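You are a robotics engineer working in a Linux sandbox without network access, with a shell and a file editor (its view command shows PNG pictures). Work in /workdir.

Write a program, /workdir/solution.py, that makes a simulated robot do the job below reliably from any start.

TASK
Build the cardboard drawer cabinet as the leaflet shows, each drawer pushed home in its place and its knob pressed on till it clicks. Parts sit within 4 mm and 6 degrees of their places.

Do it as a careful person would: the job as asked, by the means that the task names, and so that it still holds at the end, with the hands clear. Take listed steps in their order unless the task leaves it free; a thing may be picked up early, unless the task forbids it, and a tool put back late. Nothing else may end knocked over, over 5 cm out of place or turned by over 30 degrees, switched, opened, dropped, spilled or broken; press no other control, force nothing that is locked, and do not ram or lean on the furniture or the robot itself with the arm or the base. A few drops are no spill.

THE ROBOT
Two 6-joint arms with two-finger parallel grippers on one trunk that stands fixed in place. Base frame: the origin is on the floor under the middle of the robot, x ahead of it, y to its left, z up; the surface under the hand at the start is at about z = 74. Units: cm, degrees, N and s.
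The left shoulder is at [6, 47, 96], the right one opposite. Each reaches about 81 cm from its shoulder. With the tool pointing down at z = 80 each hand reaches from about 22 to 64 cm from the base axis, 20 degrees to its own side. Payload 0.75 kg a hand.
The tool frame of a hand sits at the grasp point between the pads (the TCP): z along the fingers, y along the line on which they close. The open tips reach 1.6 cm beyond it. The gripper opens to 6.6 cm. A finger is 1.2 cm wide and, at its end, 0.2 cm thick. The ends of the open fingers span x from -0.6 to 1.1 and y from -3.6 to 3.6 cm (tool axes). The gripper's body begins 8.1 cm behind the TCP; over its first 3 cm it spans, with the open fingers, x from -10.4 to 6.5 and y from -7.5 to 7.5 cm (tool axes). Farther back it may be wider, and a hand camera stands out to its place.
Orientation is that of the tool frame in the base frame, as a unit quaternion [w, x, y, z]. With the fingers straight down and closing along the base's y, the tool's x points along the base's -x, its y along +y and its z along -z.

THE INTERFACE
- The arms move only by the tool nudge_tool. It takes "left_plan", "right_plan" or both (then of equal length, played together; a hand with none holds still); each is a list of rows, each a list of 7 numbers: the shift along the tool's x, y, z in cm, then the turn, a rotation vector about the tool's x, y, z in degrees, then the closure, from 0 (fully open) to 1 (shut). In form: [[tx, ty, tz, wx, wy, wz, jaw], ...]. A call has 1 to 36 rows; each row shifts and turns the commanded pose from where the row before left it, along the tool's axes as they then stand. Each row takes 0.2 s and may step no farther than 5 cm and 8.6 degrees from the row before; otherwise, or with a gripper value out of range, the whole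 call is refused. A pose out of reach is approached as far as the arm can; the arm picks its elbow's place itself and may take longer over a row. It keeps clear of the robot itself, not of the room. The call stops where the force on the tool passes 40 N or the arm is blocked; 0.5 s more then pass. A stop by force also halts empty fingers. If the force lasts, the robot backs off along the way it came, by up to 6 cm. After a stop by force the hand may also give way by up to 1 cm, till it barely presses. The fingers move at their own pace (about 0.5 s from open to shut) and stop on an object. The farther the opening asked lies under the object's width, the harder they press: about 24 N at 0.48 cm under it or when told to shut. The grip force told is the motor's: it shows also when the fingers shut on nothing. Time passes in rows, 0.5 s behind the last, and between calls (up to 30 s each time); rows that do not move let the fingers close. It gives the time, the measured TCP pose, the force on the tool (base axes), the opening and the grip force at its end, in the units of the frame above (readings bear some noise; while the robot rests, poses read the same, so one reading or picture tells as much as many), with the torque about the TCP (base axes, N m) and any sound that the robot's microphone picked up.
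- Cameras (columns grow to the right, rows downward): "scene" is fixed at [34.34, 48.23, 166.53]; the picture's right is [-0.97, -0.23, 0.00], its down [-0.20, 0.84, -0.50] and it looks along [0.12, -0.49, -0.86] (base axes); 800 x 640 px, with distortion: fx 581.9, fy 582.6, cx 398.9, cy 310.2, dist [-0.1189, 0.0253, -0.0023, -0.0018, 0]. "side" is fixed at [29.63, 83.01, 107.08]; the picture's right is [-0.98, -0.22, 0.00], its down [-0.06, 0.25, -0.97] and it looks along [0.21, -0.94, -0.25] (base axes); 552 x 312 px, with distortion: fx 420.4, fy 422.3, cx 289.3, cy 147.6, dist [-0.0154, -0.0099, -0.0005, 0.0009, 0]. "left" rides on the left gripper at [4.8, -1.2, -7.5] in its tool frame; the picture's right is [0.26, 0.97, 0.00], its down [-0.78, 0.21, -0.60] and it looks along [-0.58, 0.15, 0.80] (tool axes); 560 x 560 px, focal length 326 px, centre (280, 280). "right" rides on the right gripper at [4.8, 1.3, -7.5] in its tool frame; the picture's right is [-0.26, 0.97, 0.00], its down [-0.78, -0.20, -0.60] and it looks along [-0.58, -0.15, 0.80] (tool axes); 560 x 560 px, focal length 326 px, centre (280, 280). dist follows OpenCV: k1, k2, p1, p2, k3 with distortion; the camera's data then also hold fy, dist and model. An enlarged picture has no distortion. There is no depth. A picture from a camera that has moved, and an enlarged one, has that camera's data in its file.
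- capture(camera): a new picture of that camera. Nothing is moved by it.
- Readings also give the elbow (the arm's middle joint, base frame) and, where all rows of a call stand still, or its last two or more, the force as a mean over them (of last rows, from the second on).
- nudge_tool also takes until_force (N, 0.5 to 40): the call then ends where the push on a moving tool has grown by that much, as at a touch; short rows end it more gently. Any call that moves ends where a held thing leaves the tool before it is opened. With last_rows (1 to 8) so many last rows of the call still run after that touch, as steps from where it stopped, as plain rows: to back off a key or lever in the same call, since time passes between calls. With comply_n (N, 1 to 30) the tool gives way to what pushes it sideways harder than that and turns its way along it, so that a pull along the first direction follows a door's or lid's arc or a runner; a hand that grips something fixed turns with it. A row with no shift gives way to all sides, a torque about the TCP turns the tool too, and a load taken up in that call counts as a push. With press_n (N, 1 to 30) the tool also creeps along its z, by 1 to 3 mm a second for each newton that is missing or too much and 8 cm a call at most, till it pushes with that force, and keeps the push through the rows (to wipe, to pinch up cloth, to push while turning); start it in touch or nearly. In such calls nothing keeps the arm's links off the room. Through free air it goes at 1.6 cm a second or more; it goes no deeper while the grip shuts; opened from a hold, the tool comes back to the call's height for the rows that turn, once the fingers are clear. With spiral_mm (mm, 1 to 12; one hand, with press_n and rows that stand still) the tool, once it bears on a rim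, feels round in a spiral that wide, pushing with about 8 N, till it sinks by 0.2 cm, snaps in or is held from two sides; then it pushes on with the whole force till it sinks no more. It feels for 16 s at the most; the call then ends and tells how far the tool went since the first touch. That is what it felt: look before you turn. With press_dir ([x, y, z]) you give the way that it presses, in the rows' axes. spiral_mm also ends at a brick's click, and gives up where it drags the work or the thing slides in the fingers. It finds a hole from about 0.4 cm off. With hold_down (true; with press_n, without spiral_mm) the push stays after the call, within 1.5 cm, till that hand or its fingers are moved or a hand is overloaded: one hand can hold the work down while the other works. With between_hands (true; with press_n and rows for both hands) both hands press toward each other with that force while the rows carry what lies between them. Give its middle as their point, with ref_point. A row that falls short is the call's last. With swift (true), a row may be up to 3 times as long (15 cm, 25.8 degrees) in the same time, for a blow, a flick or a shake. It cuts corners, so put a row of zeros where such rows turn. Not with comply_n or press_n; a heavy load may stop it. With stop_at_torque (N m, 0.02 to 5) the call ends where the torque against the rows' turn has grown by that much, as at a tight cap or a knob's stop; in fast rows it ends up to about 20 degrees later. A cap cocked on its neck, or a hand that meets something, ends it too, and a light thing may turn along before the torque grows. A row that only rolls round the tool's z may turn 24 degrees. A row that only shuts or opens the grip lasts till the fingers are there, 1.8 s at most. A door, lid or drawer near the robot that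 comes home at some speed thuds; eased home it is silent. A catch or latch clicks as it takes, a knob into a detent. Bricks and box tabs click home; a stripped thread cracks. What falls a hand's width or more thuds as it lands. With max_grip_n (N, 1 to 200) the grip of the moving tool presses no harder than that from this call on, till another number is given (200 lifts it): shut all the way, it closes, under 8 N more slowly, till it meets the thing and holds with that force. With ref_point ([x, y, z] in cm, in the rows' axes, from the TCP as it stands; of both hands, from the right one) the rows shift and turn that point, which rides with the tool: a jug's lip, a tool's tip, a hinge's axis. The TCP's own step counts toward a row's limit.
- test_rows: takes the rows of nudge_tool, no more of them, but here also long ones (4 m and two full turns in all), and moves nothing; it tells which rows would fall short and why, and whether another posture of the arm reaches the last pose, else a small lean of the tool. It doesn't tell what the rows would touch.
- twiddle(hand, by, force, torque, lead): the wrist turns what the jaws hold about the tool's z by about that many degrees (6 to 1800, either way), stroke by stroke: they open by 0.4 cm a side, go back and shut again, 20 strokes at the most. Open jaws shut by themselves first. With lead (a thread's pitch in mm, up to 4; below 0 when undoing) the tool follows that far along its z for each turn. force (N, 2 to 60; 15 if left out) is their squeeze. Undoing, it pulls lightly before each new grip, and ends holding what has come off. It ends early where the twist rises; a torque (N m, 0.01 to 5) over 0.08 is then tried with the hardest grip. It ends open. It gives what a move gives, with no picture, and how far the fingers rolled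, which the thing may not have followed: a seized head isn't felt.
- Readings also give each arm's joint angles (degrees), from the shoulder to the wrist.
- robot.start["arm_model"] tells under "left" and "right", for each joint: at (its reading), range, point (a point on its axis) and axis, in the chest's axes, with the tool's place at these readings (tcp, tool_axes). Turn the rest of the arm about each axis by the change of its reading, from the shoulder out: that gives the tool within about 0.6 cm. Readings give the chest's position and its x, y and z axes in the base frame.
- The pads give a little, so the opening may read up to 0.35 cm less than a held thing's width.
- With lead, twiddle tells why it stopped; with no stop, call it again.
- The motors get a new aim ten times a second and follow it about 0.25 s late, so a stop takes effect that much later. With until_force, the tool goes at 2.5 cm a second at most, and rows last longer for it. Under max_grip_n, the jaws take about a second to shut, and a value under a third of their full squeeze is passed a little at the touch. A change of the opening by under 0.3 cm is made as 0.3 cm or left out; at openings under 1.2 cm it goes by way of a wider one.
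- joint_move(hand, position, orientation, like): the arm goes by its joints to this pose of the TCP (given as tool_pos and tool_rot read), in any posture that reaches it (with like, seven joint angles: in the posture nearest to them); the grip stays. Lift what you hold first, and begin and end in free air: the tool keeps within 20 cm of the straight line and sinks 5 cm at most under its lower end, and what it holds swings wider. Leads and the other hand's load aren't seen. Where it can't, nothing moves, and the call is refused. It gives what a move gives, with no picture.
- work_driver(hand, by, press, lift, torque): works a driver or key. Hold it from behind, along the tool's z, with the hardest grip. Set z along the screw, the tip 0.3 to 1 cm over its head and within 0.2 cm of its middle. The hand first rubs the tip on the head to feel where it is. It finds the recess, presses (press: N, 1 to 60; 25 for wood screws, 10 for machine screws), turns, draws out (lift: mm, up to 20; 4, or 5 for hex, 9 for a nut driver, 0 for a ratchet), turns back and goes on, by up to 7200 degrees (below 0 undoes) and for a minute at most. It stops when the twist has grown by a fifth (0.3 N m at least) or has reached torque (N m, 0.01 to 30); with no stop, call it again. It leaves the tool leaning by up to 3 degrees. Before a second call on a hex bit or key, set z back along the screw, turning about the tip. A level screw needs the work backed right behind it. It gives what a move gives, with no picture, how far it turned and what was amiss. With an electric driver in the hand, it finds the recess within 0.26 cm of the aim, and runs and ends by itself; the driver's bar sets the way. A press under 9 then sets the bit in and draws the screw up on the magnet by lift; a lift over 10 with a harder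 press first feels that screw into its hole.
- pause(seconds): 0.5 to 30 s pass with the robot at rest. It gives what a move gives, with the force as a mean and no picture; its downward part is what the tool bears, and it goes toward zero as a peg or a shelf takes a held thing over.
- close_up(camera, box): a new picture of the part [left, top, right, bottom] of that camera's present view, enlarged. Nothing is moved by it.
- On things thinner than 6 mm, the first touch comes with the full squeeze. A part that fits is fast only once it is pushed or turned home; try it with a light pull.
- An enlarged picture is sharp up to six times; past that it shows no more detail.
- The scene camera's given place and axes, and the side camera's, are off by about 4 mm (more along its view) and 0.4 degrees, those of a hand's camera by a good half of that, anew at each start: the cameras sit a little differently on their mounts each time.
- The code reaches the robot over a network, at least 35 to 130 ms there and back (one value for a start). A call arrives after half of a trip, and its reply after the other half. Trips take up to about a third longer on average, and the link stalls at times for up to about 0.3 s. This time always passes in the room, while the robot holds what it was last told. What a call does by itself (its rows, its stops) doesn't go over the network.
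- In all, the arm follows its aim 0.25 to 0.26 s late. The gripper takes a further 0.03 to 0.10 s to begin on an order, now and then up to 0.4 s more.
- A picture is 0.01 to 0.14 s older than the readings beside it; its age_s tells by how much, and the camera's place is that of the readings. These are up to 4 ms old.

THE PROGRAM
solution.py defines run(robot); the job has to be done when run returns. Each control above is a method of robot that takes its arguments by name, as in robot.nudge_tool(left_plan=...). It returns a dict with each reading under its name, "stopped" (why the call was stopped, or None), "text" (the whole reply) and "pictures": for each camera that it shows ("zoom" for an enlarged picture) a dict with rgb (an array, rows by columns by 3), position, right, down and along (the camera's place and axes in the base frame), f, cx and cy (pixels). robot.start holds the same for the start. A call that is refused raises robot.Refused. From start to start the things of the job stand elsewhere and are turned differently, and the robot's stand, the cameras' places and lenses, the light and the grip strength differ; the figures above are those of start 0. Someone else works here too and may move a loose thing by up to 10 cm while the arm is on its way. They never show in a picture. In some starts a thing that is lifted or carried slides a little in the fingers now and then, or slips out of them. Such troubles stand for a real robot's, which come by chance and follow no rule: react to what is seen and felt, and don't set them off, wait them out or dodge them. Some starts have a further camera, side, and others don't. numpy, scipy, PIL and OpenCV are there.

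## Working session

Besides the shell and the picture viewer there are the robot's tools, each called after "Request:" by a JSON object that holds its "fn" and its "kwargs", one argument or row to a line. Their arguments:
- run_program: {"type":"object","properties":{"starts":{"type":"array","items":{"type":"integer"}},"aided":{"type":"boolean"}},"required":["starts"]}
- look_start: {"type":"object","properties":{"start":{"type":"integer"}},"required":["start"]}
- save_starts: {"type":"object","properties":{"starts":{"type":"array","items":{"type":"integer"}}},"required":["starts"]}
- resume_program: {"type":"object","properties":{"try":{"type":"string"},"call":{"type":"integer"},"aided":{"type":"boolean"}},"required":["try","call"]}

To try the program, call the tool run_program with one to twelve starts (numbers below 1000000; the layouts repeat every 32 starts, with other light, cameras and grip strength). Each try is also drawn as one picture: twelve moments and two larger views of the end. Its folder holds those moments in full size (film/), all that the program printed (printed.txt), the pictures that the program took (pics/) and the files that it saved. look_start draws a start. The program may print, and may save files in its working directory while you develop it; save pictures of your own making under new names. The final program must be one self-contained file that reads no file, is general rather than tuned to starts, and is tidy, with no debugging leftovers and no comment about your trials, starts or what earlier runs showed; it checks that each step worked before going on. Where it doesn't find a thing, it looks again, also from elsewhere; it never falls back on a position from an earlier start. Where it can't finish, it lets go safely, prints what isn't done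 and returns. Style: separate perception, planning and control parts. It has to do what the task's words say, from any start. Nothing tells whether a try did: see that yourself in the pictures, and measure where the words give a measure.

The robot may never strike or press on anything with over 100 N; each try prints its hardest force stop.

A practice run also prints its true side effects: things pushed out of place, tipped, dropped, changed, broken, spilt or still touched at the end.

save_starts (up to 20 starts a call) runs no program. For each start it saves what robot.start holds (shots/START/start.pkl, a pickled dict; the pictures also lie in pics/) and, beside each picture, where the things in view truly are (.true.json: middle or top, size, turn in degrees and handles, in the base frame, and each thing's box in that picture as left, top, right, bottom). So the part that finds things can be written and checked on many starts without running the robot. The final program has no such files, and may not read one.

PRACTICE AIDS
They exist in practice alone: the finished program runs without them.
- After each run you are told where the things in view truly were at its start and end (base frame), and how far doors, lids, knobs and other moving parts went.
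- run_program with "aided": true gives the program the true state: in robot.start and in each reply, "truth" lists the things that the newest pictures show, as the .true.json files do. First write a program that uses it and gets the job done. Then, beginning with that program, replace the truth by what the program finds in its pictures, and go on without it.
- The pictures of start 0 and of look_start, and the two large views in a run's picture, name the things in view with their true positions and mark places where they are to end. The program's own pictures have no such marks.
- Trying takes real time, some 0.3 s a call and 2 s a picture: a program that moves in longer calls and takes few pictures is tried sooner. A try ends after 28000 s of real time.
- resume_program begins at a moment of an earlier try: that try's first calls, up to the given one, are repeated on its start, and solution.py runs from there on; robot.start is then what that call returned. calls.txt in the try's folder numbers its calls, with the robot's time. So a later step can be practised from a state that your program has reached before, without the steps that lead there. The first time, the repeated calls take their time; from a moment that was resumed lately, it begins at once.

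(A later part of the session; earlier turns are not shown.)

```bash
cd /workdir; cat src/e_search.py src/e1_search.py src/e2_eyes.py
```

```text
from d_belief import *  # dev

# =============================================================================
# Perception, part 3: the bare table
# =============================================================================


def is_teal(tones):
    return (tones[..., 1] < -0.13) & (tones[..., 1] > -0.58) & (np.abs(tones[..., 2]) < 0.2)


class Table:
    """A map of where the table's top is known to be bare."""

    CELL, CORNER, SIZE = 0.5, np.array([10.0, -80.0]), (140, 300)

    def __init__(self):
        self.cells = np.moveaxis(np.indices(self.SIZE), 0, -1) * self.CELL + self.CORNER
        self.bare = np.zeros(self.SIZE, bool)
        self.right = -60.0

    def take(self, view, camera):
        """Marks what the view shows of the table's own colour."""
        points = apply(inverse(camera), np.pad(self.cells, ((0, 0), (0, 0), (0, 1)), constant_values=TABLE_TOP))
        pixels = view.project(points).astype(np.float32)
        seen = is_teal(cv2.remap(view.level(0), pixels, None, cv2.INTER_LINEAR)) & view.inside(pixels) & (points[..., 2] > 5)
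        self.bare |= ndimage.binary_opening(seen, iterations=2)
        self.right = min(self.right, self.cells[0, self.bare.sum(0) > 20, 1].min(initial=0))

    def index(self, points):
        return tuple(np.clip(np.rint((points[..., :2] - self.CORNER) / self.CELL).astype(int), 0, np.array(self.SIZE) - 1).T)

    def is_bare(self, points):
        return self.bare[self.index(points)]

    def footprint(self, shape, T):
        mask = np.zeros(self.SIZE, np.uint8)
        cv2.fillConvexPoly(mask, cv2.convexHull(np.column_stack(self.index(apply(T, shape.vertices))[::-1]).astype(np.int32)), 1)
        return mask > 0

    def room_at(self, obstacles):
        """For each cell how far it is from anything but bare table."""
        free = self.bare.copy()
        for shape, T in obstacles:
            free &= ~self.footprint(shape, T)
        return ndimage.distance_transform_edt(free) * self.CELL

    def free_spots(self, obstacles, radius):
        room = self.room_at(obstacles)
        good = (room > radius) & (self.cells[..., 0] < 62) & (np.abs(self.cells[..., 1]) < 55)
        spots = []
        for spot in self.cells[good][np.argsort(-room[good], kind="stable")]:
            if all(np.linalg.norm(spot - other) > 6 for other in spots):
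                spots.append(spot)
        return spots[:14]


GOOD_SUPPORT, GOOD_COLOUR, FEWEST_POINTS = 0.3, 0.3, 20


def colour_miss(seen, paints):
    """How deep in shade a paint would be to look as bright as the seen tone, and by how many spreads its hue then differs."""
    shade = np.log(paints.mean(-1) / np.maximum(np.exp(seen[..., 0]) - 12, 4))
    wanted = shaded(paints, shade)[..., 1:]
    scatter = 0.05 + 0.04 * shade.clip(0, 1) + 0.07 * np.linalg.norm(wanted, axis=-1)
    return shade, np.linalg.norm(seen[..., 1:] - wanted, axis=-1) / scatter, scatter


def likeness(seen, paints):
    """From 0 to 1, how well tones agree with paints in any light or shade."""
    shade, miss, _ = colour_miss(seen, paints)
    return np.exp(-0.5 * ((miss / 1.8) ** 2 + (np.minimum(shade + 0.3, 0) / 0.15) ** 2 + (np.maximum(shade - 1.9, 0) / 0.4) ** 2))


def in_the_way(shape, T, bodies):
    """Those of the bodies (camera axes) that may show in front of, behind or beside the shape."""
    def cone(shape, T):
        middle = apply(T, shape.middle)
        return unit(middle), math.asin(shape.radius / np.linalg.norm(middle)) if shape.radius < np.linalg.norm(middle) else math.pi

    axis, width = cone(shape, T)
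    cones = [cone(*body) for body in bodies]
    return [body for body, (other, angle) in zip(bodies, cones) if math.acos(np.clip(axis @ other, -1, 1)) < width + angle + 0.03]


def colour_agreement(view, shape, T, blockers):
    """How well the picture has the shape's paints where the shape would show; the worst paint counts."""
    corners = view.project(apply(T, shape.vertices))
    low, high = corners.min(0).clip(0, view.size - 1), corners.max(0).clip(0, view.size - 1)
    pixels = np.stack(np.meshgrid(*np.linspace(low, high, 32).T), axis=-1).reshape(-1, 2)
    rays, back = view.rays(pixels), inverse(T)
    reach, plane = shape.cast(back[:3, 3], rays @ back[:3, :3].T)
    shows = np.flatnonzero(np.isfinite(reach))
    shows = shows[~hidden(rays[shows] * reach[shows, None], blockers)]
    if len(shows) < 8:
        return 0.5
    paints = shape.paints[plane[shows]]
    agreement = likeness(view.level(0)[tuple(pixels[shows].astype(int).T[::-1])], paints)
    _, group, sizes = np.unique(paints[:, 1], return_inverse=True, return_counts=True)
    return float(1 - ((sizes - np.bincount(group, agreement)) / np.maximum(sizes, 25)).max())
from e_search import *  # dev

# =============================================================================
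# Perception, part 4: searching the table for a part in several views at once
# =============================================================================


def sphere_points(count):
    k = np.arange(count) + 0.5
    z, around = 1 - 2 * k / count, k * math.pi * (3 - math.sqrt(5))
    return np.column_stack([np.sqrt(1 - z**2) * np.cos(around), np.sqrt(1 - z**2) * np.sin(around), z])


SIGHT_LINES, SKETCH_POINTS, SKETCH_DISTANCE = sphere_points(160).astype(np.float32), 90, 60.0


@functools.cache
class Sketches:
    """For each sight line, points spread over the faces and over the edges that show of a shape.
    Every third of the face points lies just outside of the outline instead."""

    def __init__(self, shape):
        self.shape, self.rng = shape, np.random.default_rng(0)
        eyes = [frame(shape.middle + SKETCH_DISTANCE * line, -line, np.cross(line, (0.3, 0.5, 0.8))) for line in SIGHT_LINES]
        self.points, self.planes, areas = map(np.array, zip(*map(self.faces, eyes)))
        self.edges = np.array([self.outline(eye) for eye in eyes], np.float32)
        self.weights = areas / areas.mean()
        self.paints, self.paint_of = np.unique(shape.paints, axis=0, return_inverse=True)

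    def spread_over(self, items):
        return self.rng.permutation(items[np.linspace(0, len(items) - 1, SKETCH_POINTS).astype(int)])

    def faces(self, eye):
        corners, rim = apply(inverse(eye), self.shape.vertices), min(0.4 * self.shape.radius, 1.0) / SKETCH_DISTANCE
        low, high = (corners[:, :2] / corners[:, 2:]).min(0) - rim, (corners[:, :2] / corners[:, 2:]).max(0) + rim
        grid = (np.indices((26, 26)).reshape(2, -1).T + self.rng.uniform(size=(26 * 26, 2))) / 26
        rays = np.pad(low + grid * (high - low), ((0, 0), (0, 1)), constant_values=1) @ eye[:3, :3].T
        reach, plane = self.shape.cast(eye[:3, 3], rays)
        hits, misses = np.flatnonzero(np.isfinite(reach)), np.flatnonzero(np.isinf(reach))
        gaps, nearest = cKDTree(rays[hits]).query(rays[misses])
        reach[misses], plane[misses] = reach[hits[nearest]], plane[hits[nearest]]
        chosen = self.spread_over(hits)
        chosen[2::3] = self.rng.choice(misses[gaps < 1.3 * rim], SKETCH_POINTS // 3)
        return np.float32(eye[:3, 3] + rays[chosen] * reach[chosen, None]), plane[chosen], np.prod(high - low) * len(hits)

    def outline(self, eye):
        ends = self.shape.ends[showing_edges(self.shape, eye[:3, 3])]
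        runs = ends[:, 1] - ends[:, 0]
        lengths = np.linalg.norm(np.cross(runs, eye[:3, 2]), axis=1)
        edge = np.sort(self.rng.choice(len(ends), 500, p=lengths / lengths.sum()))
        points = ends[edge, 0] + self.rng.uniform(0.05, 0.95, (500, 1)) * runs[edge]
        chosen = self.spread_over(np.flatnonzero(self.shape.cast(eye[:3, 3], points - eye[:3, 3], 0.02)[0] >= 1))
        return np.concatenate([points[chosen], points[chosen] + 0.1 * unit(runs[edge[chosen]])])


def paint_density(seen, paints, lit):
    """How likely tones are for paints on faces that look up (lit = 1) or aside (lit = 0)."""
    def bell(x, middle, width):
        return np.exp(-0.5 * ((x - middle) / width) ** 2) / (2.5 * width)

    shade, miss, scatter = colour_miss(seen, paints)
    brightness = 0.7 * lit * bell(shade, 0.03, 0.14) + (1 - 0.7 * lit) * bell(shade, 1.0, 0.55)
    return brightness * np.exp(-0.5 * miss**2) / (2 * math.pi * scatter**2)


def edge_maps(tones):
    """For eight directions, how much more of an edge runs that way near each pixel than is usual around there."""
    dx, dy = (cv2.Sobel(tones, cv2.CV_32F, *order, scale=1 / 8) for order in ((1, 0), (0, 1)))
    across = [np.linalg.norm(math.cos(a) * dy - math.sin(a) * dx, axis=2) for a in np.arange(8) * math.pi / 8]
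    clean = [np.maximum(across[k] - 1.3 * across[(k + 4) % 8], 0) ** 2 for k in range(8)]
    near = [cv2.GaussianBlur(cv2.dilate(c / (c + 0.035**2), np.ones((3, 3))), (0, 0), 1.0) for c in clean]
    return np.array([m - 0.6 * cv2.GaussianBlur(m, (0, 0), 8) - 0.15 for m in near])


class Evidence:
    """A view at half size that tells how much better a shape would explain its pixels than what is known so far."""

    def __init__(self, view, bodies):
        self.view, self.tones, self.ratios = view, view.level(1), {}
        self.edges, self.bare = edge_maps(self.tones), is_teal(self.tones)
        cells = np.clip((self.tones - np.float32([2.5, -1.6, -1.6])) / 0.08, 0, 39).astype(int)
        counts = np.zeros((40, 40, 40))
        np.add.at(counts, tuple(cells.reshape(-1, 3).T), 1 / (cells[..., 0].size * 0.08**3))
        self.background = ndimage.gaussian_filter(counts, (1.5, 0.6, 0.6))[tuple(np.moveaxis(cells, -1, 0))] + 0.3
        self.depth = np.full(self.tones.shape[:2], 1e4, np.float32)
        self.explain(view.arms + bodies)

    def explain(self, bodies):
        """Takes in things (base frame) that are known to be there."""
        back, (rows, columns) = inverse(self.view.pose), self.depth.shape
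        pixels = np.moveaxis(np.indices(self.depth[::2, ::2].shape)[::-1], 0, -1) * 4.0
        paints, normals, depth = (a.repeat(2, 0).repeat(2, 1)[:rows, :columns] for a in render(self.view, pixels, [(shape, back @ T) for shape, T in bodies]))
        front = depth < self.depth
        self.background[front] += paint_density(self.tones[front], paints[front], normals[front][:, 2] > 0.7)
        self.edges[:, ndimage.binary_dilation(front, iterations=2)] *= 0.4
        self.depth, self.ratios = np.minimum(self.depth, depth), {}

    def ratio(self, paint, lit):
        if (paint, lit) not in self.ratios:
            odds = paint_density(self.tones, np.float32(paint), lit) / self.background
            self.ratios[paint, lit] = np.log(np.where(self.bare, 0.1, 0.6) + 0.8 * np.minimum(odds, 50)).astype(np.float32)
        return self.ratios[paint, lit]

    def cells(self, points, poses):
        """Row, column and visibility of each pose's points, and their pixels."""
        points = points @ poses[:, :3, :3].transpose(0, 2, 1) + poses[:, None, :3, 3]
        pixels = self.view.project(points)
        u, v = np.moveaxis((pixels.clip(0, self.view.size - 2) / 2 + 0.5).astype(int), -1, 0)
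        return v, u, self.view.inside(pixels) & (points[..., 2] > 2) & (points[..., 2] < self.depth[v, u] + 0.5), pixels

    def score(self, shape, poses, count):
        """The evidence for each pose of the shape from so many of its face points (with all of them, from its edges too), and the share that shows."""
        sketches, seen = Sketches(shape), (inverse(self.view.pose) @ poses).astype(np.float32)
        line = np.argmax((inverse(seen)[:, :3, 3] - np.float32(shape.middle)) @ SIGHT_LINES.T, axis=1)
        planes = sketches.planes[line, :count]
        maps = np.array([[self.ratio(tuple(paint), lit) for lit in (0, 1)] for paint in sketches.paints])
        lit = np.take_along_axis(poses[:, 2, :3] @ shape.planes[:, :3].T > 0.7, planes, axis=1)
        v, u, shows, _ = self.cells(sketches.points[line, :count], seen)
        ratios = maps[sketches.paint_of[planes], lit.astype(int), v, u] * shows
        ratios[:, 2::3] = -1.5 * np.maximum(ratios[:, 2::3], 0)
        score = 1.5 * ratios.mean(1)
        if count == SKETCH_POINTS:
            v, u, shows, pixels = self.cells(sketches.edges[line], seen)
            runs = pixels[:, count:] - pixels[:, :count]
            way = np.rint(np.arctan2(runs[..., 1], runs[..., 0]) * 8 / math.pi).astype(int) % 8
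            score += 6 * (self.edges[way, v[:, :count], u[:, :count]] * shows[:, :count]).mean(1)
        return score * np.sqrt(sketches.weights[line]), shows.mean(1)


@dataclass
class Find:
    """A thing as several views agree on it; margin is by how much it beats its look-alikes."""

    model: Model
    pose: np.ndarray
    covariance: np.ndarray
    merit: float = -math.inf
    good: bool = False
    margin: float = math.inf


class Search:
    def __init__(self, views, bodies):
        self.views, self.bodies = views, list(bodies)
        self.evidence = [Evidence(view, self.bodies) for view in views]

    def explain(self, shape, T):
        self.bodies.append((shape, T))
        for evidence in self.evidence:
            evidence.explain([(shape, T)])

    def score(self, shape, poses, count=SKETCH_POINTS):
        batches = [np.sum([evidence.score(shape, poses[i : i + 4000], count) for evidence in self.evidence], axis=0) for i in range(0, len(poses), 4000)]
        score, shown = np.concatenate(batches, axis=1)
        return score / np.maximum(shown, 1) ** 0.7 - 3 * np.maximum(0.4 - shown, 0)

    def may_hold(self, points):
        """Which points show in some view, and in none with the bare table behind them."""
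        cells = [(evidence, *evidence.cells(points, inverse(evidence.view.pose)[None])[:3]) for evidence in self.evidence]
        return np.any([shows for *_, shows in cells], axis=0)[0] & ~np.any([shows & evidence.bare[v, u] for evidence, v, u, shows in cells], axis=0)[0]

    def guesses(self, shape, rest, low, high, count):
        """Distinct poses of the shape, resting that way between the corners low and high, that look likely."""
        rng = np.random.default_rng(0)
        pitch = float(np.clip(shape.radius / 4, 0.5, 2.0))
        spots = np.mgrid[low[0] : high[0] : pitch, low[1] : high[1] : pitch].reshape(2, -1).T
        yaws = np.arange(0, 360, 90 if shape.radius < 2 else 20 if shape.radius < 8 else 10)

        def poses(states):
            T = np.repeat(np.eye(4)[None], len(states), axis=0)
            T[:, :3, :3], T[:, :3, 3] = about(2, states[:, 3] * DEG), states[:, :3]
            return T @ rest

        def ranked(states, points):
            return states[np.argsort(-self.score(shape, poses(states), points))]

        def distinct(states, count):
            chosen = []
            while len(chosen) < count and len(states):
                chosen.append(states[0])
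                gaps = states - states[0]
                turned = np.abs((gaps[:, 3] + 180) % 360 - 180) * DEG * 0.4 * max(shape.radius - 1.6, 0)
                states = states[np.hypot(gaps[:, 0], gaps[:, 1]) + turned > 2 * pitch]
            return np.array(chosen)

        spots = np.pad(spots, ((0, 0), (0, 1)), constant_values=(TABLE_TOP + TRAY_TOP) / 2)
        spots = spots[self.may_hold(spots + apply(rest, shape.middle))]
        if len(spots) == 0:
            return np.zeros((0, 4, 4))
        states = np.column_stack([np.repeat(spots, len(yaws), axis=0), np.tile(yaws, len(spots))])
        states = ranked(ranked(states, 24)[:3000], 75)
        for scale, seeds in ((1.0, 40), (0.5, 20), (0.25, 2 * count)):
            states = distinct(states, max(seeds, count))
            tries = states[:, None] + scale * rng.normal(size=(len(states), 80, 4)) * [0.5 * pitch, 0.5 * pitch, 0.2, 8] * (np.arange(80) > 0)[:, None]
            tries[..., 2] = tries[..., 2].clip(TABLE_TOP, TRAY_TOP)
            states = ranked(tries.reshape(-1, 4), SKETCH_POINTS)
        return poses(distinct(states, count))

    def verify(self, model, T):
        """Fits the model in view after view, the closest first."""
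        def closeness(view):
            seen = apply(inverse(view.pose) @ T, shape.vertices)
            return np.mean(view.inside(view.project(seen)) & (seen[:, 2] > 2)) * view.f / max(seen[:, 2].mean(), 1)

        shape, fits, colours = model.shape, [], []
        covariance = resting_doubt(model, T, 0.6, 6, 0.25, min(40 / shape.radius, 6))
        for view in sorted((view for view in self.views if closeness(view) > 1), key=closeness, reverse=True)[:4]:
            back = inverse(view.pose)
            blockers = in_the_way(shape, back @ T, [(other, back @ at) for other, at in self.bodies + view.arms])
            noise = carried(spread(0.3, 0.7), pose(-shape.middle))
            fit = fit_shape(view, shape, back @ T, covariance + noise, blockers)
            if fit.count >= FEWEST_POINTS:
                fits.append(fit)
                colours.append(colour_agreement(view, shape, fit.pose, blockers))
                if fit.support > GOOD_SUPPORT:
                    information, pull = fit.evidence(back @ T, noise)
                    covariance = np.linalg.inv(np.linalg.inv(covariance) + information)
                    T = moved(T, covariance @ pull)
                elif len(fits) == 1 and fit.support < GOOD_SUPPORT - 0.08:
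                    break
        if not fits:
            return Find(model, T, covariance)
        support, colour = np.average([[fit.support for fit in fits], colours], axis=1, weights=[fit.count for fit in fits])
        merit = sum(fit.merit for fit in fits) + 0.5 * shape.radius * self.score(shape, T[None])[0]
        return Find(model, T, covariance, merit, support > 0.4 and colour > GOOD_COLOUR and merit > 5.5 and self.has_room(model, T))

    def has_room(self, model, T):
        """Whether the model lies above the table and clear of all that is known."""
        points, middle = apply(T, model.points), apply(T, model.shape.middle)
        if points[:, 2].min() < TABLE_TOP - 1.5:
            return False
        for shape, other in self.bodies:
            if np.linalg.norm(apply(other, shape.middle) - middle) < shape.radius + model.shape.radius:
                low, high = shape.low + 0.2, shape.high - 0.2
                local = apply(inverse(other), (points + middle) / 2)
                if np.mean(np.all((local > low - 0.5) & (local < high + 0.5), axis=1)) > 0.35:
                    return False
        return True

    def find(self, model, low, high):
        """The best find between the corners, or None."""
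        guesses = np.concatenate([self.guesses(model.shape, rest, low, high, 5) for rest in model.rests])
        if len(guesses) == 0:
            return None
        finds = [self.verify(model, T) for T in guesses[np.argsort(-self.score(model.shape, guesses))[:10]]]
        best = max((find for find in finds if find.good), key=lambda find: find.merit, default=None)
        if best is None or not model.lookalikes:
            return best
        rivals = sorted([best, *(self.verify(model, best.pose @ move) for move in model.lookalikes)], key=lambda find: -find.merit)
        return replace(rivals[0], margin=rivals[0].merit - rivals[1].merit)

    def find_all(self, models, low, high):
        """Yields as many of the models as can be found, the clearest first; each one found helps to find the rest."""
        models = list(models)
        while finds := [find for model in dict.fromkeys(models) if (find := self.find(model, low, high))]:
            finds.sort(key=lambda find: -find.merit / find.model.shape.radius)
            for find in finds:
                if find is finds[0] or (find.merit > 5 * find.model.shape.radius and self.has_room(find.model, find.pose)):
                    models.remove(find.model)
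                    self.explain(find.model.shape, find.pose)
                    yield find
from e1_search import *  # dev

# =============================================================================
# Perception, part 5: taking pictures and updating the belief from them
# =============================================================================

WORK_AREA = np.array([[19.0, -68.0], [71.0, 56.0]])


@dataclass
class Sight:
    """What one picture says of a thing: whether enough of it is in view, whether it is there, and the fit."""

    in_view: bool
    found: bool
    fit: Fit
    colour: float = 0.0


class Eyes:
    def __init__(self, robot, world):
        self.robot, self.world = robot, world
        self.gains = {name: view.gains for name, view in world.lenses.items()}
        self.fixed = [name for name in world.cameras if name not in world.hands]

    def shoot(self, camera, points=None, margin=2.0):
        """A new view from the camera; with points, enlarged round them. None if they are out of its sight."""
        world = self.world
        if points is None:
            picture = self.robot.capture(camera=camera)["pictures"][camera]
        else:
            lens, seen = world.lenses[camera], apply(inverse(world.cameras[camera].pose), points)
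            pixels = lens.project_distorted(seen)
            if np.mean(lens.inside(pixels) & (seen[:, 2] > 2)) < 0.2:
                return None
            low, high = pixels.min(0).clip(0, lens.size), pixels.max(0).clip(0, lens.size)
            half = lens.size / 2 * np.clip(((high - low + 2 * margin * lens.f / seen[:, 2].mean()) / lens.size).max(), 1 / 6, 1)
            middle = np.clip((low + high) / 2, half, lens.size - half)
            box = [int(v) for v in (*np.ceil(middle - half), *np.floor(middle + half))]
            picture = self.robot.close_up(camera=camera, box=box)["pictures"]["zoom"]
        view = View(picture, camera, self.gains[camera])
        self.gains[camera] = (2 * self.gains[camera] + view.gains) / 3
        if camera in world.hands:
            world.hands[camera].arm.note(view.given @ inverse(world.mounts[camera]))
        for hand in world.hands.values():
            hand.catch_up()
        return self.restamp(view)

    def restamp(self, view):
        """Gives a view that was just taken the camera's and the arms' poses as they are now believed."""
        view.pose = self.world.cameras[view.camera].pose
        view.arms = [body for hand in self.world.hands.values() for body in hand.bodies()[: 1 if hand.side == view.camera else 4]]
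        return view

    def overview(self, cameras, area):
        """Enlarged views from fixed cameras that together cover an area of the table."""
        (x0, y0), (x1, y1) = area
        cuts = np.linspace(y0, y1, 2 + int((y1 - y0) / 44))
        tiles = [np.mgrid[x0:x1:4j, a:b:4j, TABLE_TOP : TABLE_TOP + 8 : 2j].reshape(3, -1).T for a, b in itertools.pairwise(cuts)]
        return list(filter(None, [self.shoot(camera, tile, 1.0) for camera in cameras for tile in tiles]))

    def blockers(self, view, thing):
        """All else that may hide the thing, in the camera's axes."""
        world = self.world
        others = [other for other in world.things if other is not thing]
        if thing.place is None:
            bodies = [(other.shape, other.pose) for other in others if other.place is None]
        else:
            bodies = [(other.kind.shape, other.pose) for other in others]
        back = inverse(view.pose)
        return [(shape, back @ T) for shape, T in bodies + view.arms]

    def sight(self, view, thing, doubt=None):
        """Fits the thing near where it is believed to be (within the given doubt, or the belief's), without changing the belief."""
        belief = self.world.belief
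        T, slopes = belief.relative(self.world.cameras[view.camera], thing)
        doubt = (belief.doubt(slopes) if doubt is None else doubt) + carried(spread(0.06, 0.3), pose(-thing.shape.middle))
        blockers = in_the_way(thing.shape, T, self.blockers(self.restamp(view), thing))
        fit = fit_shape(view, thing.shape, T, doubt, blockers)
        if fit.count < FEWEST_POINTS:
            return Sight(False, False, fit)
        colour = colour_agreement(view, thing.shape, fit.pose, blockers)
        return Sight(True, fit.support > GOOD_SUPPORT and colour > GOOD_COLOUR, fit, colour)

    def accept(self, view, node, fit, middle, floor=1.0):
        belief = self.world.belief
        T, slopes = belief.relative(self.world.cameras[view.camera], node)
        surprise = belief.fuse(slopes, *fit.evidence(T, floor**2 * carried(spread(0.025, 0.12), pose(-middle))))
        self.restamp(view)
        return surprise

    def check(self, view, thing, doubt=None):
        """Updates the belief if the thing shows where it should."""
        sight = self.sight(view, thing, doubt)
        if sight.found:
            self.accept(view, thing, sight.fit, thing.shape.middle)
            if not thing.certain and self.tell_apart(view, thing, sight.fit):
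                return self.check(view, thing, doubt)
        return sight

    def check_widely(self, view, thing, leeway):
        """Like check, but a thing that fits badly may have shifted by the leeway (a covariance)."""
        first = self.sight(view, thing)
        if first.in_view and not (first.found and first.fit.support > 0.55):
            _, slopes = self.world.belief.relative(self.world.cameras[view.camera], thing)
            second = self.sight(view, thing, self.world.belief.doubt(slopes) + leeway)
            if second.found and second.fit.support > max(first.fit.support + 0.08, 0.42):
                thing.loosen(leeway)
                first = second
        if first.found:
            self.accept(view, thing, first.fit, thing.shape.middle)
            if not thing.certain and self.tell_apart(view, thing, first.fit):
                return self.check(view, thing)
        return first

    def tell_apart(self, view, thing, fit):
        """Weighs the fit against the thing's look-alikes. Turns the thing round, and says so, if one of them is better."""
        shape = thing.shape
        blockers = in_the_way(shape, fit.pose, self.blockers(view, thing))
        doubt = carried(spread(0.15, 1.5), pose(-shape.middle))
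        leads = [fit_shape(view, shape, fit.pose @ move, doubt, blockers).merit - fit.merit for move in thing.kind.lookalikes]
        clear = min(1.1 * shape.radius, 7.0)
        thing.certain = max(leads) < -clear
        if max(leads) < 0.6 * clear or view is thing.turned_in:
            return False
        thing.turned_in = view
        thing.shift_by(thing.kind.lookalikes[np.argmax(leads)], doubt)
        return True

    def check_fingers(self, view):
        """Learns from the open fingers how the hand's camera sits."""
        hand = self.world.hands[view.camera]
        T, slopes = self.world.belief.relative(self.world.cameras[view.camera], hand)
        fit = fit_shape(view, Shape(finger_tips(hand.arm.opening)), T, self.world.belief.doubt(slopes) + spread(0.03, 0.1))
        if fit.support > 0.35:
            self.accept(view, hand, fit, FINGERTIP, 2.0)

    def observe(self, camera, things, around=None):
        """Checks the things in one new picture; a fixed camera's is enlarged round the given points, or the things."""
        points = np.concatenate([apply(thing.pose, thing.shape.vertices) for thing in things]) if around is None else around
        view = self.shoot(camera, points if camera in self.fixed else None)
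        return [view is not None and self.check(view, thing).found for thing in things]

    def look_for(self, models, views, area):
        """Searches the views for the models and adds what is found to the world."""
        world = self.world
        for view in views:
            view.pose = world.cameras[view.camera].pose if view.camera in self.fixed else view.pose
        search = Search(views, world.obstacles())
        for group in ([model for model in models if model is not KNOB], [model for model in models if model is KNOB]):
            for find in search.find_all(group, *area):
                for kind, T in RACKED if find.model is RACK else [(find.model, np.eye(4))]:
                    self.adopt(kind, find.pose @ T, carried(find.covariance, T), find.margin, views)

    def adopt(self, kind, T, covariance, margin, views):
        """Adds a part that was found. What fixed cameras alone have seen of it shares their error."""
        near = covariance + carried(spread(0.15, 1.0), pose(-kind.shape.middle))
        fixed = all(view.camera in self.fixed for view in views)
        if kind is PLINTH:
            T, near = flat_pose(*T[:2, 3], TABLE_TOP, heading(T[:3, 0])), resting_doubt(kind, T, 0.6, 1.5)
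        thing = self.world.add(kind, T, near + resting_doubt(kind, T, 2.0 if fixed else 0.3, 1.0))
        thing.certain = not kind.lookalikes or (margin > min(4 * kind.shape.radius, 14) and kind is not ROOF)
        for view in views if fixed else ():
            self.check(view, thing, near)
```

```bash
cd /workdir; cat src/g_planner.py src/g2_site.py
```

```text
from e2_eyes import *  # dev

# =============================================================================
# Planning, part 1: free space, postures and paths
# Joint angles here are the true ones.
# =============================================================================

PLATFORM_FRONT, PLATFORM_TOP, FARTHEST = 16.5, 83.5, 78.0
TRAVEL_MARGIN = 2.0


class Room:
    """What an arm has to keep clear of: shapes, the table, the robot's own stand and the room's wall."""

    def __init__(self, obstacles, table, floor=TRAY_TOP):
        self.obstacles = [(shape, inverse(T), apply(T, shape.middle)) for shape, T in obstacles]
        self.table, self.floor = table, floor

    def clearance(self, balls):
        """For each set of balls its least distance from everything, as far as the travel margin."""
        centres, radii = balls[..., :3].reshape(-1, 3), balls[..., 3].ravel()
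        free = np.full(len(radii), TRAVEL_MARGIN)
        if self.table is not None:
            x, y, z = centres.T
            fixed = [z - self.floor, y - self.table.right, FARTHEST - x, np.maximum(x - PLATFORM_FRONT, z - PLATFORM_TOP)]
            free = np.minimum(free, np.min(fixed, axis=0) - radii)
        low, high = centres.min(0), centres.max(0)
        for shape, back, middle in self.obstacles:
            if np.linalg.norm(middle - middle.clip(low, high)) < shape.radius + radii.max() + TRAVEL_MARGIN:
                local = apply(back, centres)
                near = np.flatnonzero(np.maximum(local - shape.high, shape.low - local).max(1) - radii < free)
                if len(near):
                    free[near] = np.minimum(free[near], shape.clearance(local[near]) - radii[near])
        return free.reshape(balls.shape[:-1]).min(-1)


def placed_balls(poses, balls):
    centres = np.einsum("mij,nj->mni", poses[:, :3, :3], balls[:, :3]) + poses[:, None, :3, 3]
    return np.concatenate([centres, np.broadcast_to(balls[:, 3:], (*centres.shape[:2], 1))], axis=2)


def arm_balls(hand, angles, opening, load=()):
    """For each posture the balls round the hand, the forearm and the load's points (tool axes)."""
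    poses, joints, _ = hand.arm.kinematics.chain(np.atleast_2d(angles))
    own = np.vstack([hand_balls(hand.side, round(opening, 1)), np.pad(np.reshape(load, (-1, 3)), ((0, 0), (0, 1)))])
    forearm = joints[:, 2, None] + np.linspace(0, 0.85, 6)[:, None] * (joints[:, 3] - joints[:, 2])[:, None]
    return np.concatenate([placed_balls(poses, own), np.pad(forearm, ((0, 0), (0, 0), (0, 1)), constant_values=3.8)], axis=1)


def swept_balls(side, poses, opening):
    """The hand's balls along straight lines between tool poses of one orientation."""
    places = np.concatenate([np.linspace(a, b, 2 + int(np.linalg.norm(b - a) / 0.8)) for a, b in itertools.pairwise(poses[:, :3, 3])])
    steps = np.repeat(poses[:1], len(places), axis=0)
    steps[:, :3, 3] = places
    return placed_balls(steps, hand_balls(side, round(opening, 1)))


def strain(hand, angles):
    """How awkward postures are: near a joint's end, with a straight wrist or with much roll; inf where impossible."""
    reading = angles - hand.parent.offsets
    slack = np.minimum(reading - JOINT_LOW, JOINT_HIGH - reading) / DEG
    cost = (np.maximum(1 - slack / 18, 0) ** 2).sum(-1) + np.maximum(2 - np.abs(reading[..., 4]) / (11 * DEG), 0) ** 2
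    cost += 0.4 * (reading[..., 3] / (90 * DEG)) ** 2 + 0.1 * (reading[..., 5] / (90 * DEG)) ** 2 + 0.2 * (reading[..., 4] < 0)
    return np.where(np.nan_to_num(slack.min(-1), nan=-1) > 0, cost, np.inf)


def postures(hand, poses):
    """For ways of a few tool poses each (..., k, 4, 4): the angles at each pose, and the way's strain."""
    angles = np.stack([hand.arm.kinematics.solve(poses, flipped) for flipped in (False, True)])
    jumps = np.nan_to_num(np.abs(np.diff(angles, axis=-2))).max((-1, -2), initial=0) > 60 * DEG
    costs = np.where(jumps, np.inf, strain(hand, angles).max(-1))
    return np.where((costs[0] <= costs[1])[..., None, None], angles[0], angles[1]), costs.min(0)


def find_path(hand, room, start, goal, opening, load=()):
    """Postures after the start that lead to the goal on straight joint moves; None if there is no such path."""
    kinematics = hand.arm.kinematics
    ends = kinematics.tool([start, goal])[:, :3, 3]
    at_ends = room.clearance(arm_balls(hand, [start, goal], opening, load))

    def passable(a, b):
        angles = np.linspace(a, b, 2 + int((np.abs(b - a) * [55, 55, 45, 20, 25, 12]).sum() / 1.6))
        away = np.linalg.norm(kinematics.tool(angles)[:, None, :3, 3] - ends, axis=2)
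        needed = np.minimum(TRAVEL_MARGIN - 0.1, (at_ends - 0.12 + 0.15 * away).min(1))
        return np.all(room.clearance(arm_balls(hand, angles, opening, load)) >= needed)

    if passable(start, goal):
        return [goal]
    rng = np.random.default_rng(0)
    nodes = [start, goal]
    for q in (start, goal):
        T = kinematics.tool(q)
        ways_out = [lifted(T, (0, 0, h)) for h in (3, 7, 12, 18)] + [lifted(T @ shift(z=-d), (0, 0, h)) for d in (4, 9) for h in (0, 6)]
        nodes += [kinematics.nearest(W, q) for W in ways_out] + [q - a * DEG * np.eye(6)[1] for a in (8, 20, 35)]
    for scatter in (0.4, 1.0, 2.0):
        share = rng.uniform(size=(30, 1))
        drawn = start + share * (goal - start) + scatter * DEG * (rng.normal(size=(30, 6)) * [20, 14, 16, 14, 20, 25] - [0, 22, 0, 0, 0, 0])
        extra = [q for q in nodes[2:] + list(drawn) if np.all((q > JOINT_LOW) & (q < JOINT_HIGH))]
        nodes = nodes[:2] + [q for q in extra if room.clearance(arm_balls(hand, q, opening, load))[0] > min(at_ends.min(), 1.0)]
        lengths = np.linalg.norm((np.array(nodes)[:, None] - nodes) * [1, 1, 0.8, 0.4, 0.5, 0.3], axis=2) + 0.05
        checked = set()
        for _ in range(150):
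            before = csgraph.dijkstra(lengths, indices=0, return_predecessors=True)[1]
            if before[1] < 0:
                break
            chain = [1]
            while chain[0] != 0:
                chain.insert(0, before[chain[0]])
            for edge in itertools.pairwise(chain):
                if edge not in checked and not passable(nodes[edge[0]], nodes[edge[1]]):
                    lengths[edge] = lengths[edge[::-1]] = 0
                    break
                checked.add(edge)
            else:
                return [nodes[i] for i in chain[1:]]
    return None


# =============================================================================
# Planning, part 2: which hand takes a part how, and by which route it gets to its place
# =============================================================================

HOVER, HANDOVER_COST, REGRASP_COST = 5.0, 4.0, 6.0


@dataclass(eq=False)
class Stroke:
    """A hand's straight way to a grasp on a part that is at a pose, with the joint angles at the way's points."""

    hand: Hand
    grasp: Grasp
    part: np.ndarray
    angles: np.ndarray
    cost: float
    entry: list = None
    lift: float = 0.0


@dataclass(eq=False)
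class Step:
    """One move of a route: "pick", "hand over" (with the giver's stroke first), "put down" or "fit"."""

    action: str
    strokes: list

    @property
    def cost(self):
        return sum(stroke.cost for stroke in self.strokes)


def tightness(clearance):
    return math.inf if clearance < 0.05 else 2.0 * max(1 - clearance / 0.7, 0) ** 2


def lift_for(kind, T, obstacles):
    """How far a part has to go straight up to be clear of its neighbours."""
    points = apply(T, kind.points)
    tops = [points[:, 2].min() + 2.0]
    for shape, other in obstacles:
        corners = apply(other, shape.vertices)
        if np.linalg.norm(points[:, None, :2] - corners[::1 + len(corners) // 40, :2], axis=2).min() < 4.5:
            tops.append(corners[:, 2].max())
    return min(max(tops) - points[:, 2].min() + 1.5, 7.5)


def picks(hand, kind, T, obstacles, table, grasps=None):
    """The strokes by which the hand can take up a part that rests at T, the least strained first."""
    grasps = grasps or kind.grasps
    lift = lift_for(kind, T, obstacles)
    at = T @ np.array([grasp.pose for grasp in grasps])
    ways = np.stack([at @ shift(z=-HOVER), at, shift(z=lift) @ at], axis=1)
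    angles, costs = postures(hand, ways)
    costs += [grasp.cost for grasp in grasps]
    floor = min(apply(T, kind.shape.vertices)[:, 2].min(), TRAY_TOP) - 0.1
    room, own = Room(obstacles, table, floor), Room([(kind.shape, T)], None)
    for i in np.argsort(costs)[: np.isfinite(costs).sum()]:
        if placed_balls(at[i : i + 1], hand_balls(hand.side, 1.0))[0, :, 2].min() < floor:
            continue
        coming, going = swept_balls(hand.side, ways[i, :2], grasps[i].opening), swept_balls(hand.side, ways[i, 1:], grasps[i].width)
        clearance = room.clearance(np.concatenate([coming, going])).min()
        if clearance > 0.05 and own.clearance(coming).min() > -0.07 and room.clearance(arm_balls(hand, angles[i], 1.0)[:, -6:]).min() > 0:
            yield Stroke(hand, grasps[i], T, angles[i], costs[i] + tightness(clearance), lift=lift)


def fittings(hand, place, base, obstacles, table, grasps=None):
    """The strokes by which the hand can bring a part into its place on a plinth at base, the least strained first."""
    kind = place.kind
    options = list(itertools.product(range(len(place.entries)), kind.symmetries if grasps else kind.symmetries[:1], grasps or kind.grasps))
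    at = np.array([place.pose @ S @ grasp.pose for _, S, grasp in options])
    shifts = np.array([[pose(point) for point in entry] for entry in place.entries])[[n for n, _, _ in options]]
    ways = base @ shifts @ at[:, None]
    ways = np.concatenate([ways, ways[:, -1:] @ shift(z=-HOVER)], axis=1)
    angles, costs = postures(hand, ways)
    costs += [grasp.cost + 0.7 * n for n, _, grasp in options]
    room = Room(obstacles, table, TRAY_TOP - 0.2)
    for i in np.argsort(costs)[: np.isfinite(costs).sum()]:
        n, S, grasp = options[i]
        clearance = room.clearance(swept_balls(hand.side, ways[i, -2:], grasp.opening)).min()
        if clearance > 0.05:
            clearance = min(clearance, room.clearance(swept_balls(hand.side, ways[i, :-1], grasp.width)).min())
        if clearance > 0.05 and room.clearance(arm_balls(hand, angles[i], 1.0)[:, -6:]).min() > 0:
            for S, twin in [(S, grasp)] if grasps else kind.twins[grasp]:
                yield Stroke(hand, twin, place.pose @ S, angles[i], costs[i] + tightness(clearance), entry=place.entries[n])


@functools.cache
def turns_in_air():
    ups = [v for v in itertools.product((-1, 0, 1), repeat=3) if any(v)]
    tipped = [inverse(frame((0, 0, 0), up, np.cross(up, (0.3, 0.5, 0.8)))) for up in ups]
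    return np.array([turn(Z, yaw) @ T for T in tipped for yaw in range(0, 360, 24)])


@functools.lru_cache(maxsize=4000)
def link_costs(kind, grasp):
    """Rough costs of getting from a grasp to each of the kind's grasps: in the air, and by way of the table."""
    relative = inverse(grasp.pose) @ kind.grasp_poses
    apart = np.degrees(np.arccos(relative[:, 2, 2].clip(-1, 1)))
    in_air = np.where(apart > 50, HANDOVER_COST + ((apart - 115) / 70) ** 2, np.inf)
    giver = Room([(hand_shape(round(opening, 1)), np.eye(4)) for opening in (grasp.width, grasp.opening)] + [(CAMERA_SHAPE, np.eye(4))], None)
    for opening in {other.opening for other in kind.grasps}:
        same = np.flatnonzero(np.isfinite(in_air) & [other.opening == opening for other in kind.grasps])
        if len(same):
            clearances = giver.clearance(placed_balls(relative[same], hand_balls("right", round(opening - 0.7, 1))))
            in_air[same] += [tightness(c / 2) for c in clearances]
    by_table = np.full(len(relative), np.inf)
    for rest in kind.rests:
        first, second = np.degrees(np.arccos(-(rest @ grasp.pose)[2, 2].clip(-1, 1))), np.degrees(np.arccos(-(rest @ kind.grasp_poses)[:, 2, 2].clip(-1, 1)))
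        if first < 76 and is_steady(kind, rest):
            by_table = np.minimum(by_table, np.where(second < 76, REGRASP_COST + (first / 50) ** 2 + (second / 50) ** 2, np.inf))
    return in_air + kind.grasp_costs, by_table + kind.grasp_costs


def is_steady(kind, rest):
    """Whether a part can be left like that: not a panel on its edge, and not the back where it can't be pinched."""
    return kind is not BACK and (kind is not WALL or abs(rest[2, 0]) > 0.9)


class Planner:
    def __init__(self, world):
        self.world = world
        self.hands = list(world.hands.values())

    def other(self, hand):
        return self.hands[1 - self.hands.index(hand)]

    def path(self, hand, goal, opening=None):
        """A path from where the hand is, with what it holds, past everything else."""
        other = self.other(hand)
        room = Room(self.world.obstacles([hand.load]) + other.bodies(), self.world.table)
        load = () if hand.load is None else apply(hand.load.local, hand.load.kind.points)
        return find_path(hand, room, hand.angles, goal, hand.arm.opening if opening is None else opening, load)

    def parking(self, hand):
        """A posture that leaves the table to the other arm and to the cameras."""
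        outward = 1 if hand.side == "left" else -1
        return np.array([10 * outward + 15 * (outward < 0), -38, 116, 0, 82, 0]) * DEG

    def viewpoint(self, hand, target, distance, azimuths=range(0, 360, 30), elevations=(50, 65, 80), hidden_by=()):
        """A free posture from which the hand's camera sees the target above the fingers; None if there is none."""
        eyes = [direction(a) * math.cos(e * DEG) + Z * math.sin(e * DEG) for a in azimuths for e in elevations]
        eyes = [eye for eye in eyes if not any(np.isfinite(shape.cast(apply(inverse(T), target), eye[None] @ T[:3, :3])[0][0]) for shape, T in hidden_by)]
        if not eyes:
            return None
        cameras = [frame(target + distance * eye, -eye, -Z + 0.01 * X) @ turn(Z, roll) @ turn(X, -17) for eye in eyes for roll in range(0, 360, 20)]
        angles, costs = postures(hand, (np.array(cameras) @ inverse(self.world.mounts[hand.side]))[:, None])
        costs += 0.3 * np.nan_to_num(np.abs(angles[:, 0] - hand.angles).max(1))
        room = Room(self.world.obstacles([hand.load]), self.world.table)
        load = () if hand.load is None else apply(hand.load.local, hand.load.kind.points)
        for i in np.argsort(costs)[: min(np.isfinite(costs).sum(), 150)]:
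            if room.clearance(arm_balls(hand, angles[i], FULL_OPENING, load))[0] > TRAVEL_MARGIN - 0.1:
                return angles[i, 0]
        return None

    def handover(self, kind, giver, given, taker, taken, obstacles):
        """The best meeting of both hands in the air, or None."""
        table = self.world.table
        spots = [(x, y, z) for x in (36, 44, 52) for y in (-6, 6) for z in (93, 101)]
        parts = np.concatenate([pose(spot) @ turns_in_air() @ pose(-kind.shape.middle) for spot in spots])
        costs = np.array([0.04 * (z - 93) + 0.5 * (not table.is_bare(np.array([[x, y]]))[0]) for x, y, z in spots]).repeat(len(turns_in_air()))
        sides = []
        for hand, grasp in ((giver, given), (taker, taken)):
            wrists = (parts @ grasp.pose @ shift(z=-HAND_LENGTH))[:, :3, 3]
            costs = costs + np.where((np.linalg.norm(wrists - hand.arm.kinematics.shoulder, axis=1) < 60) & (wrists[:, 2] > 88), 0, np.inf)
        parts, costs = parts[np.isfinite(costs)], costs[np.isfinite(costs)]
        for hand, grasp in ((giver, given), (taker, taken)):
            at = parts @ grasp.pose
            ways = np.stack([at @ shift(z=-HOVER - 1), at], axis=1)
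            angles, strains = postures(hand, ways)
            sides.append((hand, grasp, angles, ways, strains))
            costs = costs + strains
        room = Room(obstacles, table)
        for i in np.argsort(costs)[: min(np.isfinite(costs).sum(), 12)]:
            clearances = []
            for (hand, grasp, angles, ways, _), (other, held, across, _, _) in (sides, sides[::-1]):
                facing = Room(other.arm.kinematics.bodies(across[i, 1], held.width), None)
                load = apply(inverse(grasp.pose), kind.points)
                clearances.append(room.clearance(arm_balls(hand, angles[i], grasp.opening, load)).min() - 1.2)
                clearances.append(facing.clearance(swept_balls(hand.side, ways[i], grasp.opening)).min())
                clearances.append(facing.clearance(arm_balls(hand, angles[i], grasp.width)).min())
            if min(clearances) > 0.1:
                return Step("hand over", [Stroke(hand, grasp, parts[i], angles[i], costs[i] / 2) for hand, grasp, angles, _, _ in sides])
        return None

    def put_down(self, kind, giver, given, taker, taken, obstacles):
        """The best way to leave the part on a free piece of the table for the next grasp, or None."""
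        table = self.world.table
        reach = np.linalg.norm(kind.shape.high - kind.shape.low) / 2
        rests = [rest for rest in kind.rests if is_steady(kind, rest) and max((rest @ grasp.pose)[2, 2] for grasp in (given, taken)) < -0.2]
        parts = np.array([flat_pose(x, y, TABLE_TOP, yaw) @ rest for x, y in table.free_spots(obstacles, 0.75 * reach + 1) for yaw in range(0, 360, 20) for rest in rests])
        if len(parts) == 0:
            return None
        costs = sum(postures(hand, (parts @ grasp.pose)[:, None])[1] for hand, grasp in ((giver, given), (taker, taken)))
        for i in np.argsort(costs)[: min(np.isfinite(costs).sum(), 12)]:
            strokes = [next(picks(hand, kind, parts[i], obstacles, table, [grasp]), None) for hand, grasp in ((giver, given), (taker, taken))]
            if None not in strokes:
                return Step("put down", strokes)
        return None

    def route(self, thing, goals, shunned=()):
        """The cheapest steps from where the part is to the end of one of the strokes that goals(hand, grasps) gives."""
        kind, table, obstacles = thing.kind, self.world.table, self.world.obstacles([thing])
        ends = {(stroke.hand, stroke.grasp): stroke for hand in self.hands for stroke in reversed(list(goals(hand, None)))}
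        queue, order, done = [], itertools.count(), set()
        beyond = HANDOVER_COST + min((stroke.cost for stroke in ends.values()), default=math.inf)

        def push(cost, hold, steps, link=None):
            ahead = 0 if hold is None else min(ends[hold].cost - hold[1].cost if hold in ends else math.inf, beyond)
            if cost + ahead < math.inf and hold not in done:
                heapq.heappush(queue, (cost + ahead, next(order), cost, hold, steps, link))

        if thing.loose:
            for hand in self.hands:
                for stroke in picks(hand, kind, thing.pose, obstacles, table):
                    push(stroke.cost + 3.0 * shunned.count(stroke.grasp), (hand, stroke.grasp), [Step("pick", [stroke])])
        else:
            hold = (thing.parent, replace(thing.parent.grasp, pose=inverse(thing.local)))
            ends.update({hold: stroke for stroke in itertools.islice(goals(hold[0], [hold[1]]), 1)})
            push(0.0, hold, [])
        trials = 0
        while queue and trials < 250:
            _, _, cost, hold, steps, link = heapq.heappop(queue)
            if hold is None:
                return steps
            if hold in done:
                continue
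            if link is not None:
                trials += 1
                step = link[0](kind, *link[1], *hold, obstacles)
                if step is not None:
                    push(cost + 0.3 * step.cost, hold, steps + [step])
                continue
            done.add(hold)
            if hold in ends:
                push(cost + ends[hold].cost - hold[1].cost, None, steps + [Step("fit", [ends[hold]])])
            if len(steps) < 4:
                in_air, by_table = link_costs(kind, hold[1])
                for i in np.flatnonzero(np.isfinite(in_air)) if kind is not PLINTH else ():
                    push(cost + in_air[i], (self.other(hold[0]), kind.grasps[i]), steps, (self.handover, hold))
                for i, hand in itertools.product(np.flatnonzero(np.isfinite(by_table)), self.hands):
                    push(cost + by_table[i], (hand, kind.grasps[i]), steps, (self.put_down, hold))
        return None

    def route_to_place(self, thing, place, shunned=()):
        obstacles, base = self.world.obstacles([thing]), self.world.plinth.pose
        return self.route(thing, lambda hand, grasps: fittings(hand, place, base, obstacles, self.world.table, grasps), shunned)

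    def route_to_rest(self, thing, T, shunned=()):
        obstacles = self.world.obstacles([thing])
        return self.route(thing, lambda hand, grasps: picks(hand, thing.kind, T, obstacles, self.world.table, grasps), shunned)
from g_planner import *  # dev

# =============================================================================
# Planning, part 3: where on the table to build
# =============================================================================


def rehearse(world, site, limit):
    """The strain of fitting the parts with the plinth at the site, as long as it stays under the limit."""
    total = 0.0
    waiting = [thing for thing in world.things if thing is not world.plinth]
    for n in sorted(range(len(LEAFLET)), key=lambda n: LEAFLET[n].kind not in DRAWERS.values()):
        place, later = LEAFLET[n], [other.kind for other in LEAFLET[n + 1 :]]
        obstacles = [(PLINTH.shape, site)] + [(other.kind.shape, site @ other.pose) for other in LEAFLET[:n]]
        obstacles += [(thing.kind.shape, thing.pose) for thing in waiting if thing.kind in later]
        costs = []
        for hand in sorted(world.hands.values(), key=lambda hand: (hand.side == "left") != (place.kind in (WALL, BACK, ROOF))):
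            stroke = next(fittings(hand, place, site, obstacles, world.table), None)
            costs.append(math.inf if stroke is None else stroke.cost + 3.0 * len(costs))
            if min(costs) < 4:
                break
        total += min(costs)
        if total > limit:
            return math.inf
    return total
```

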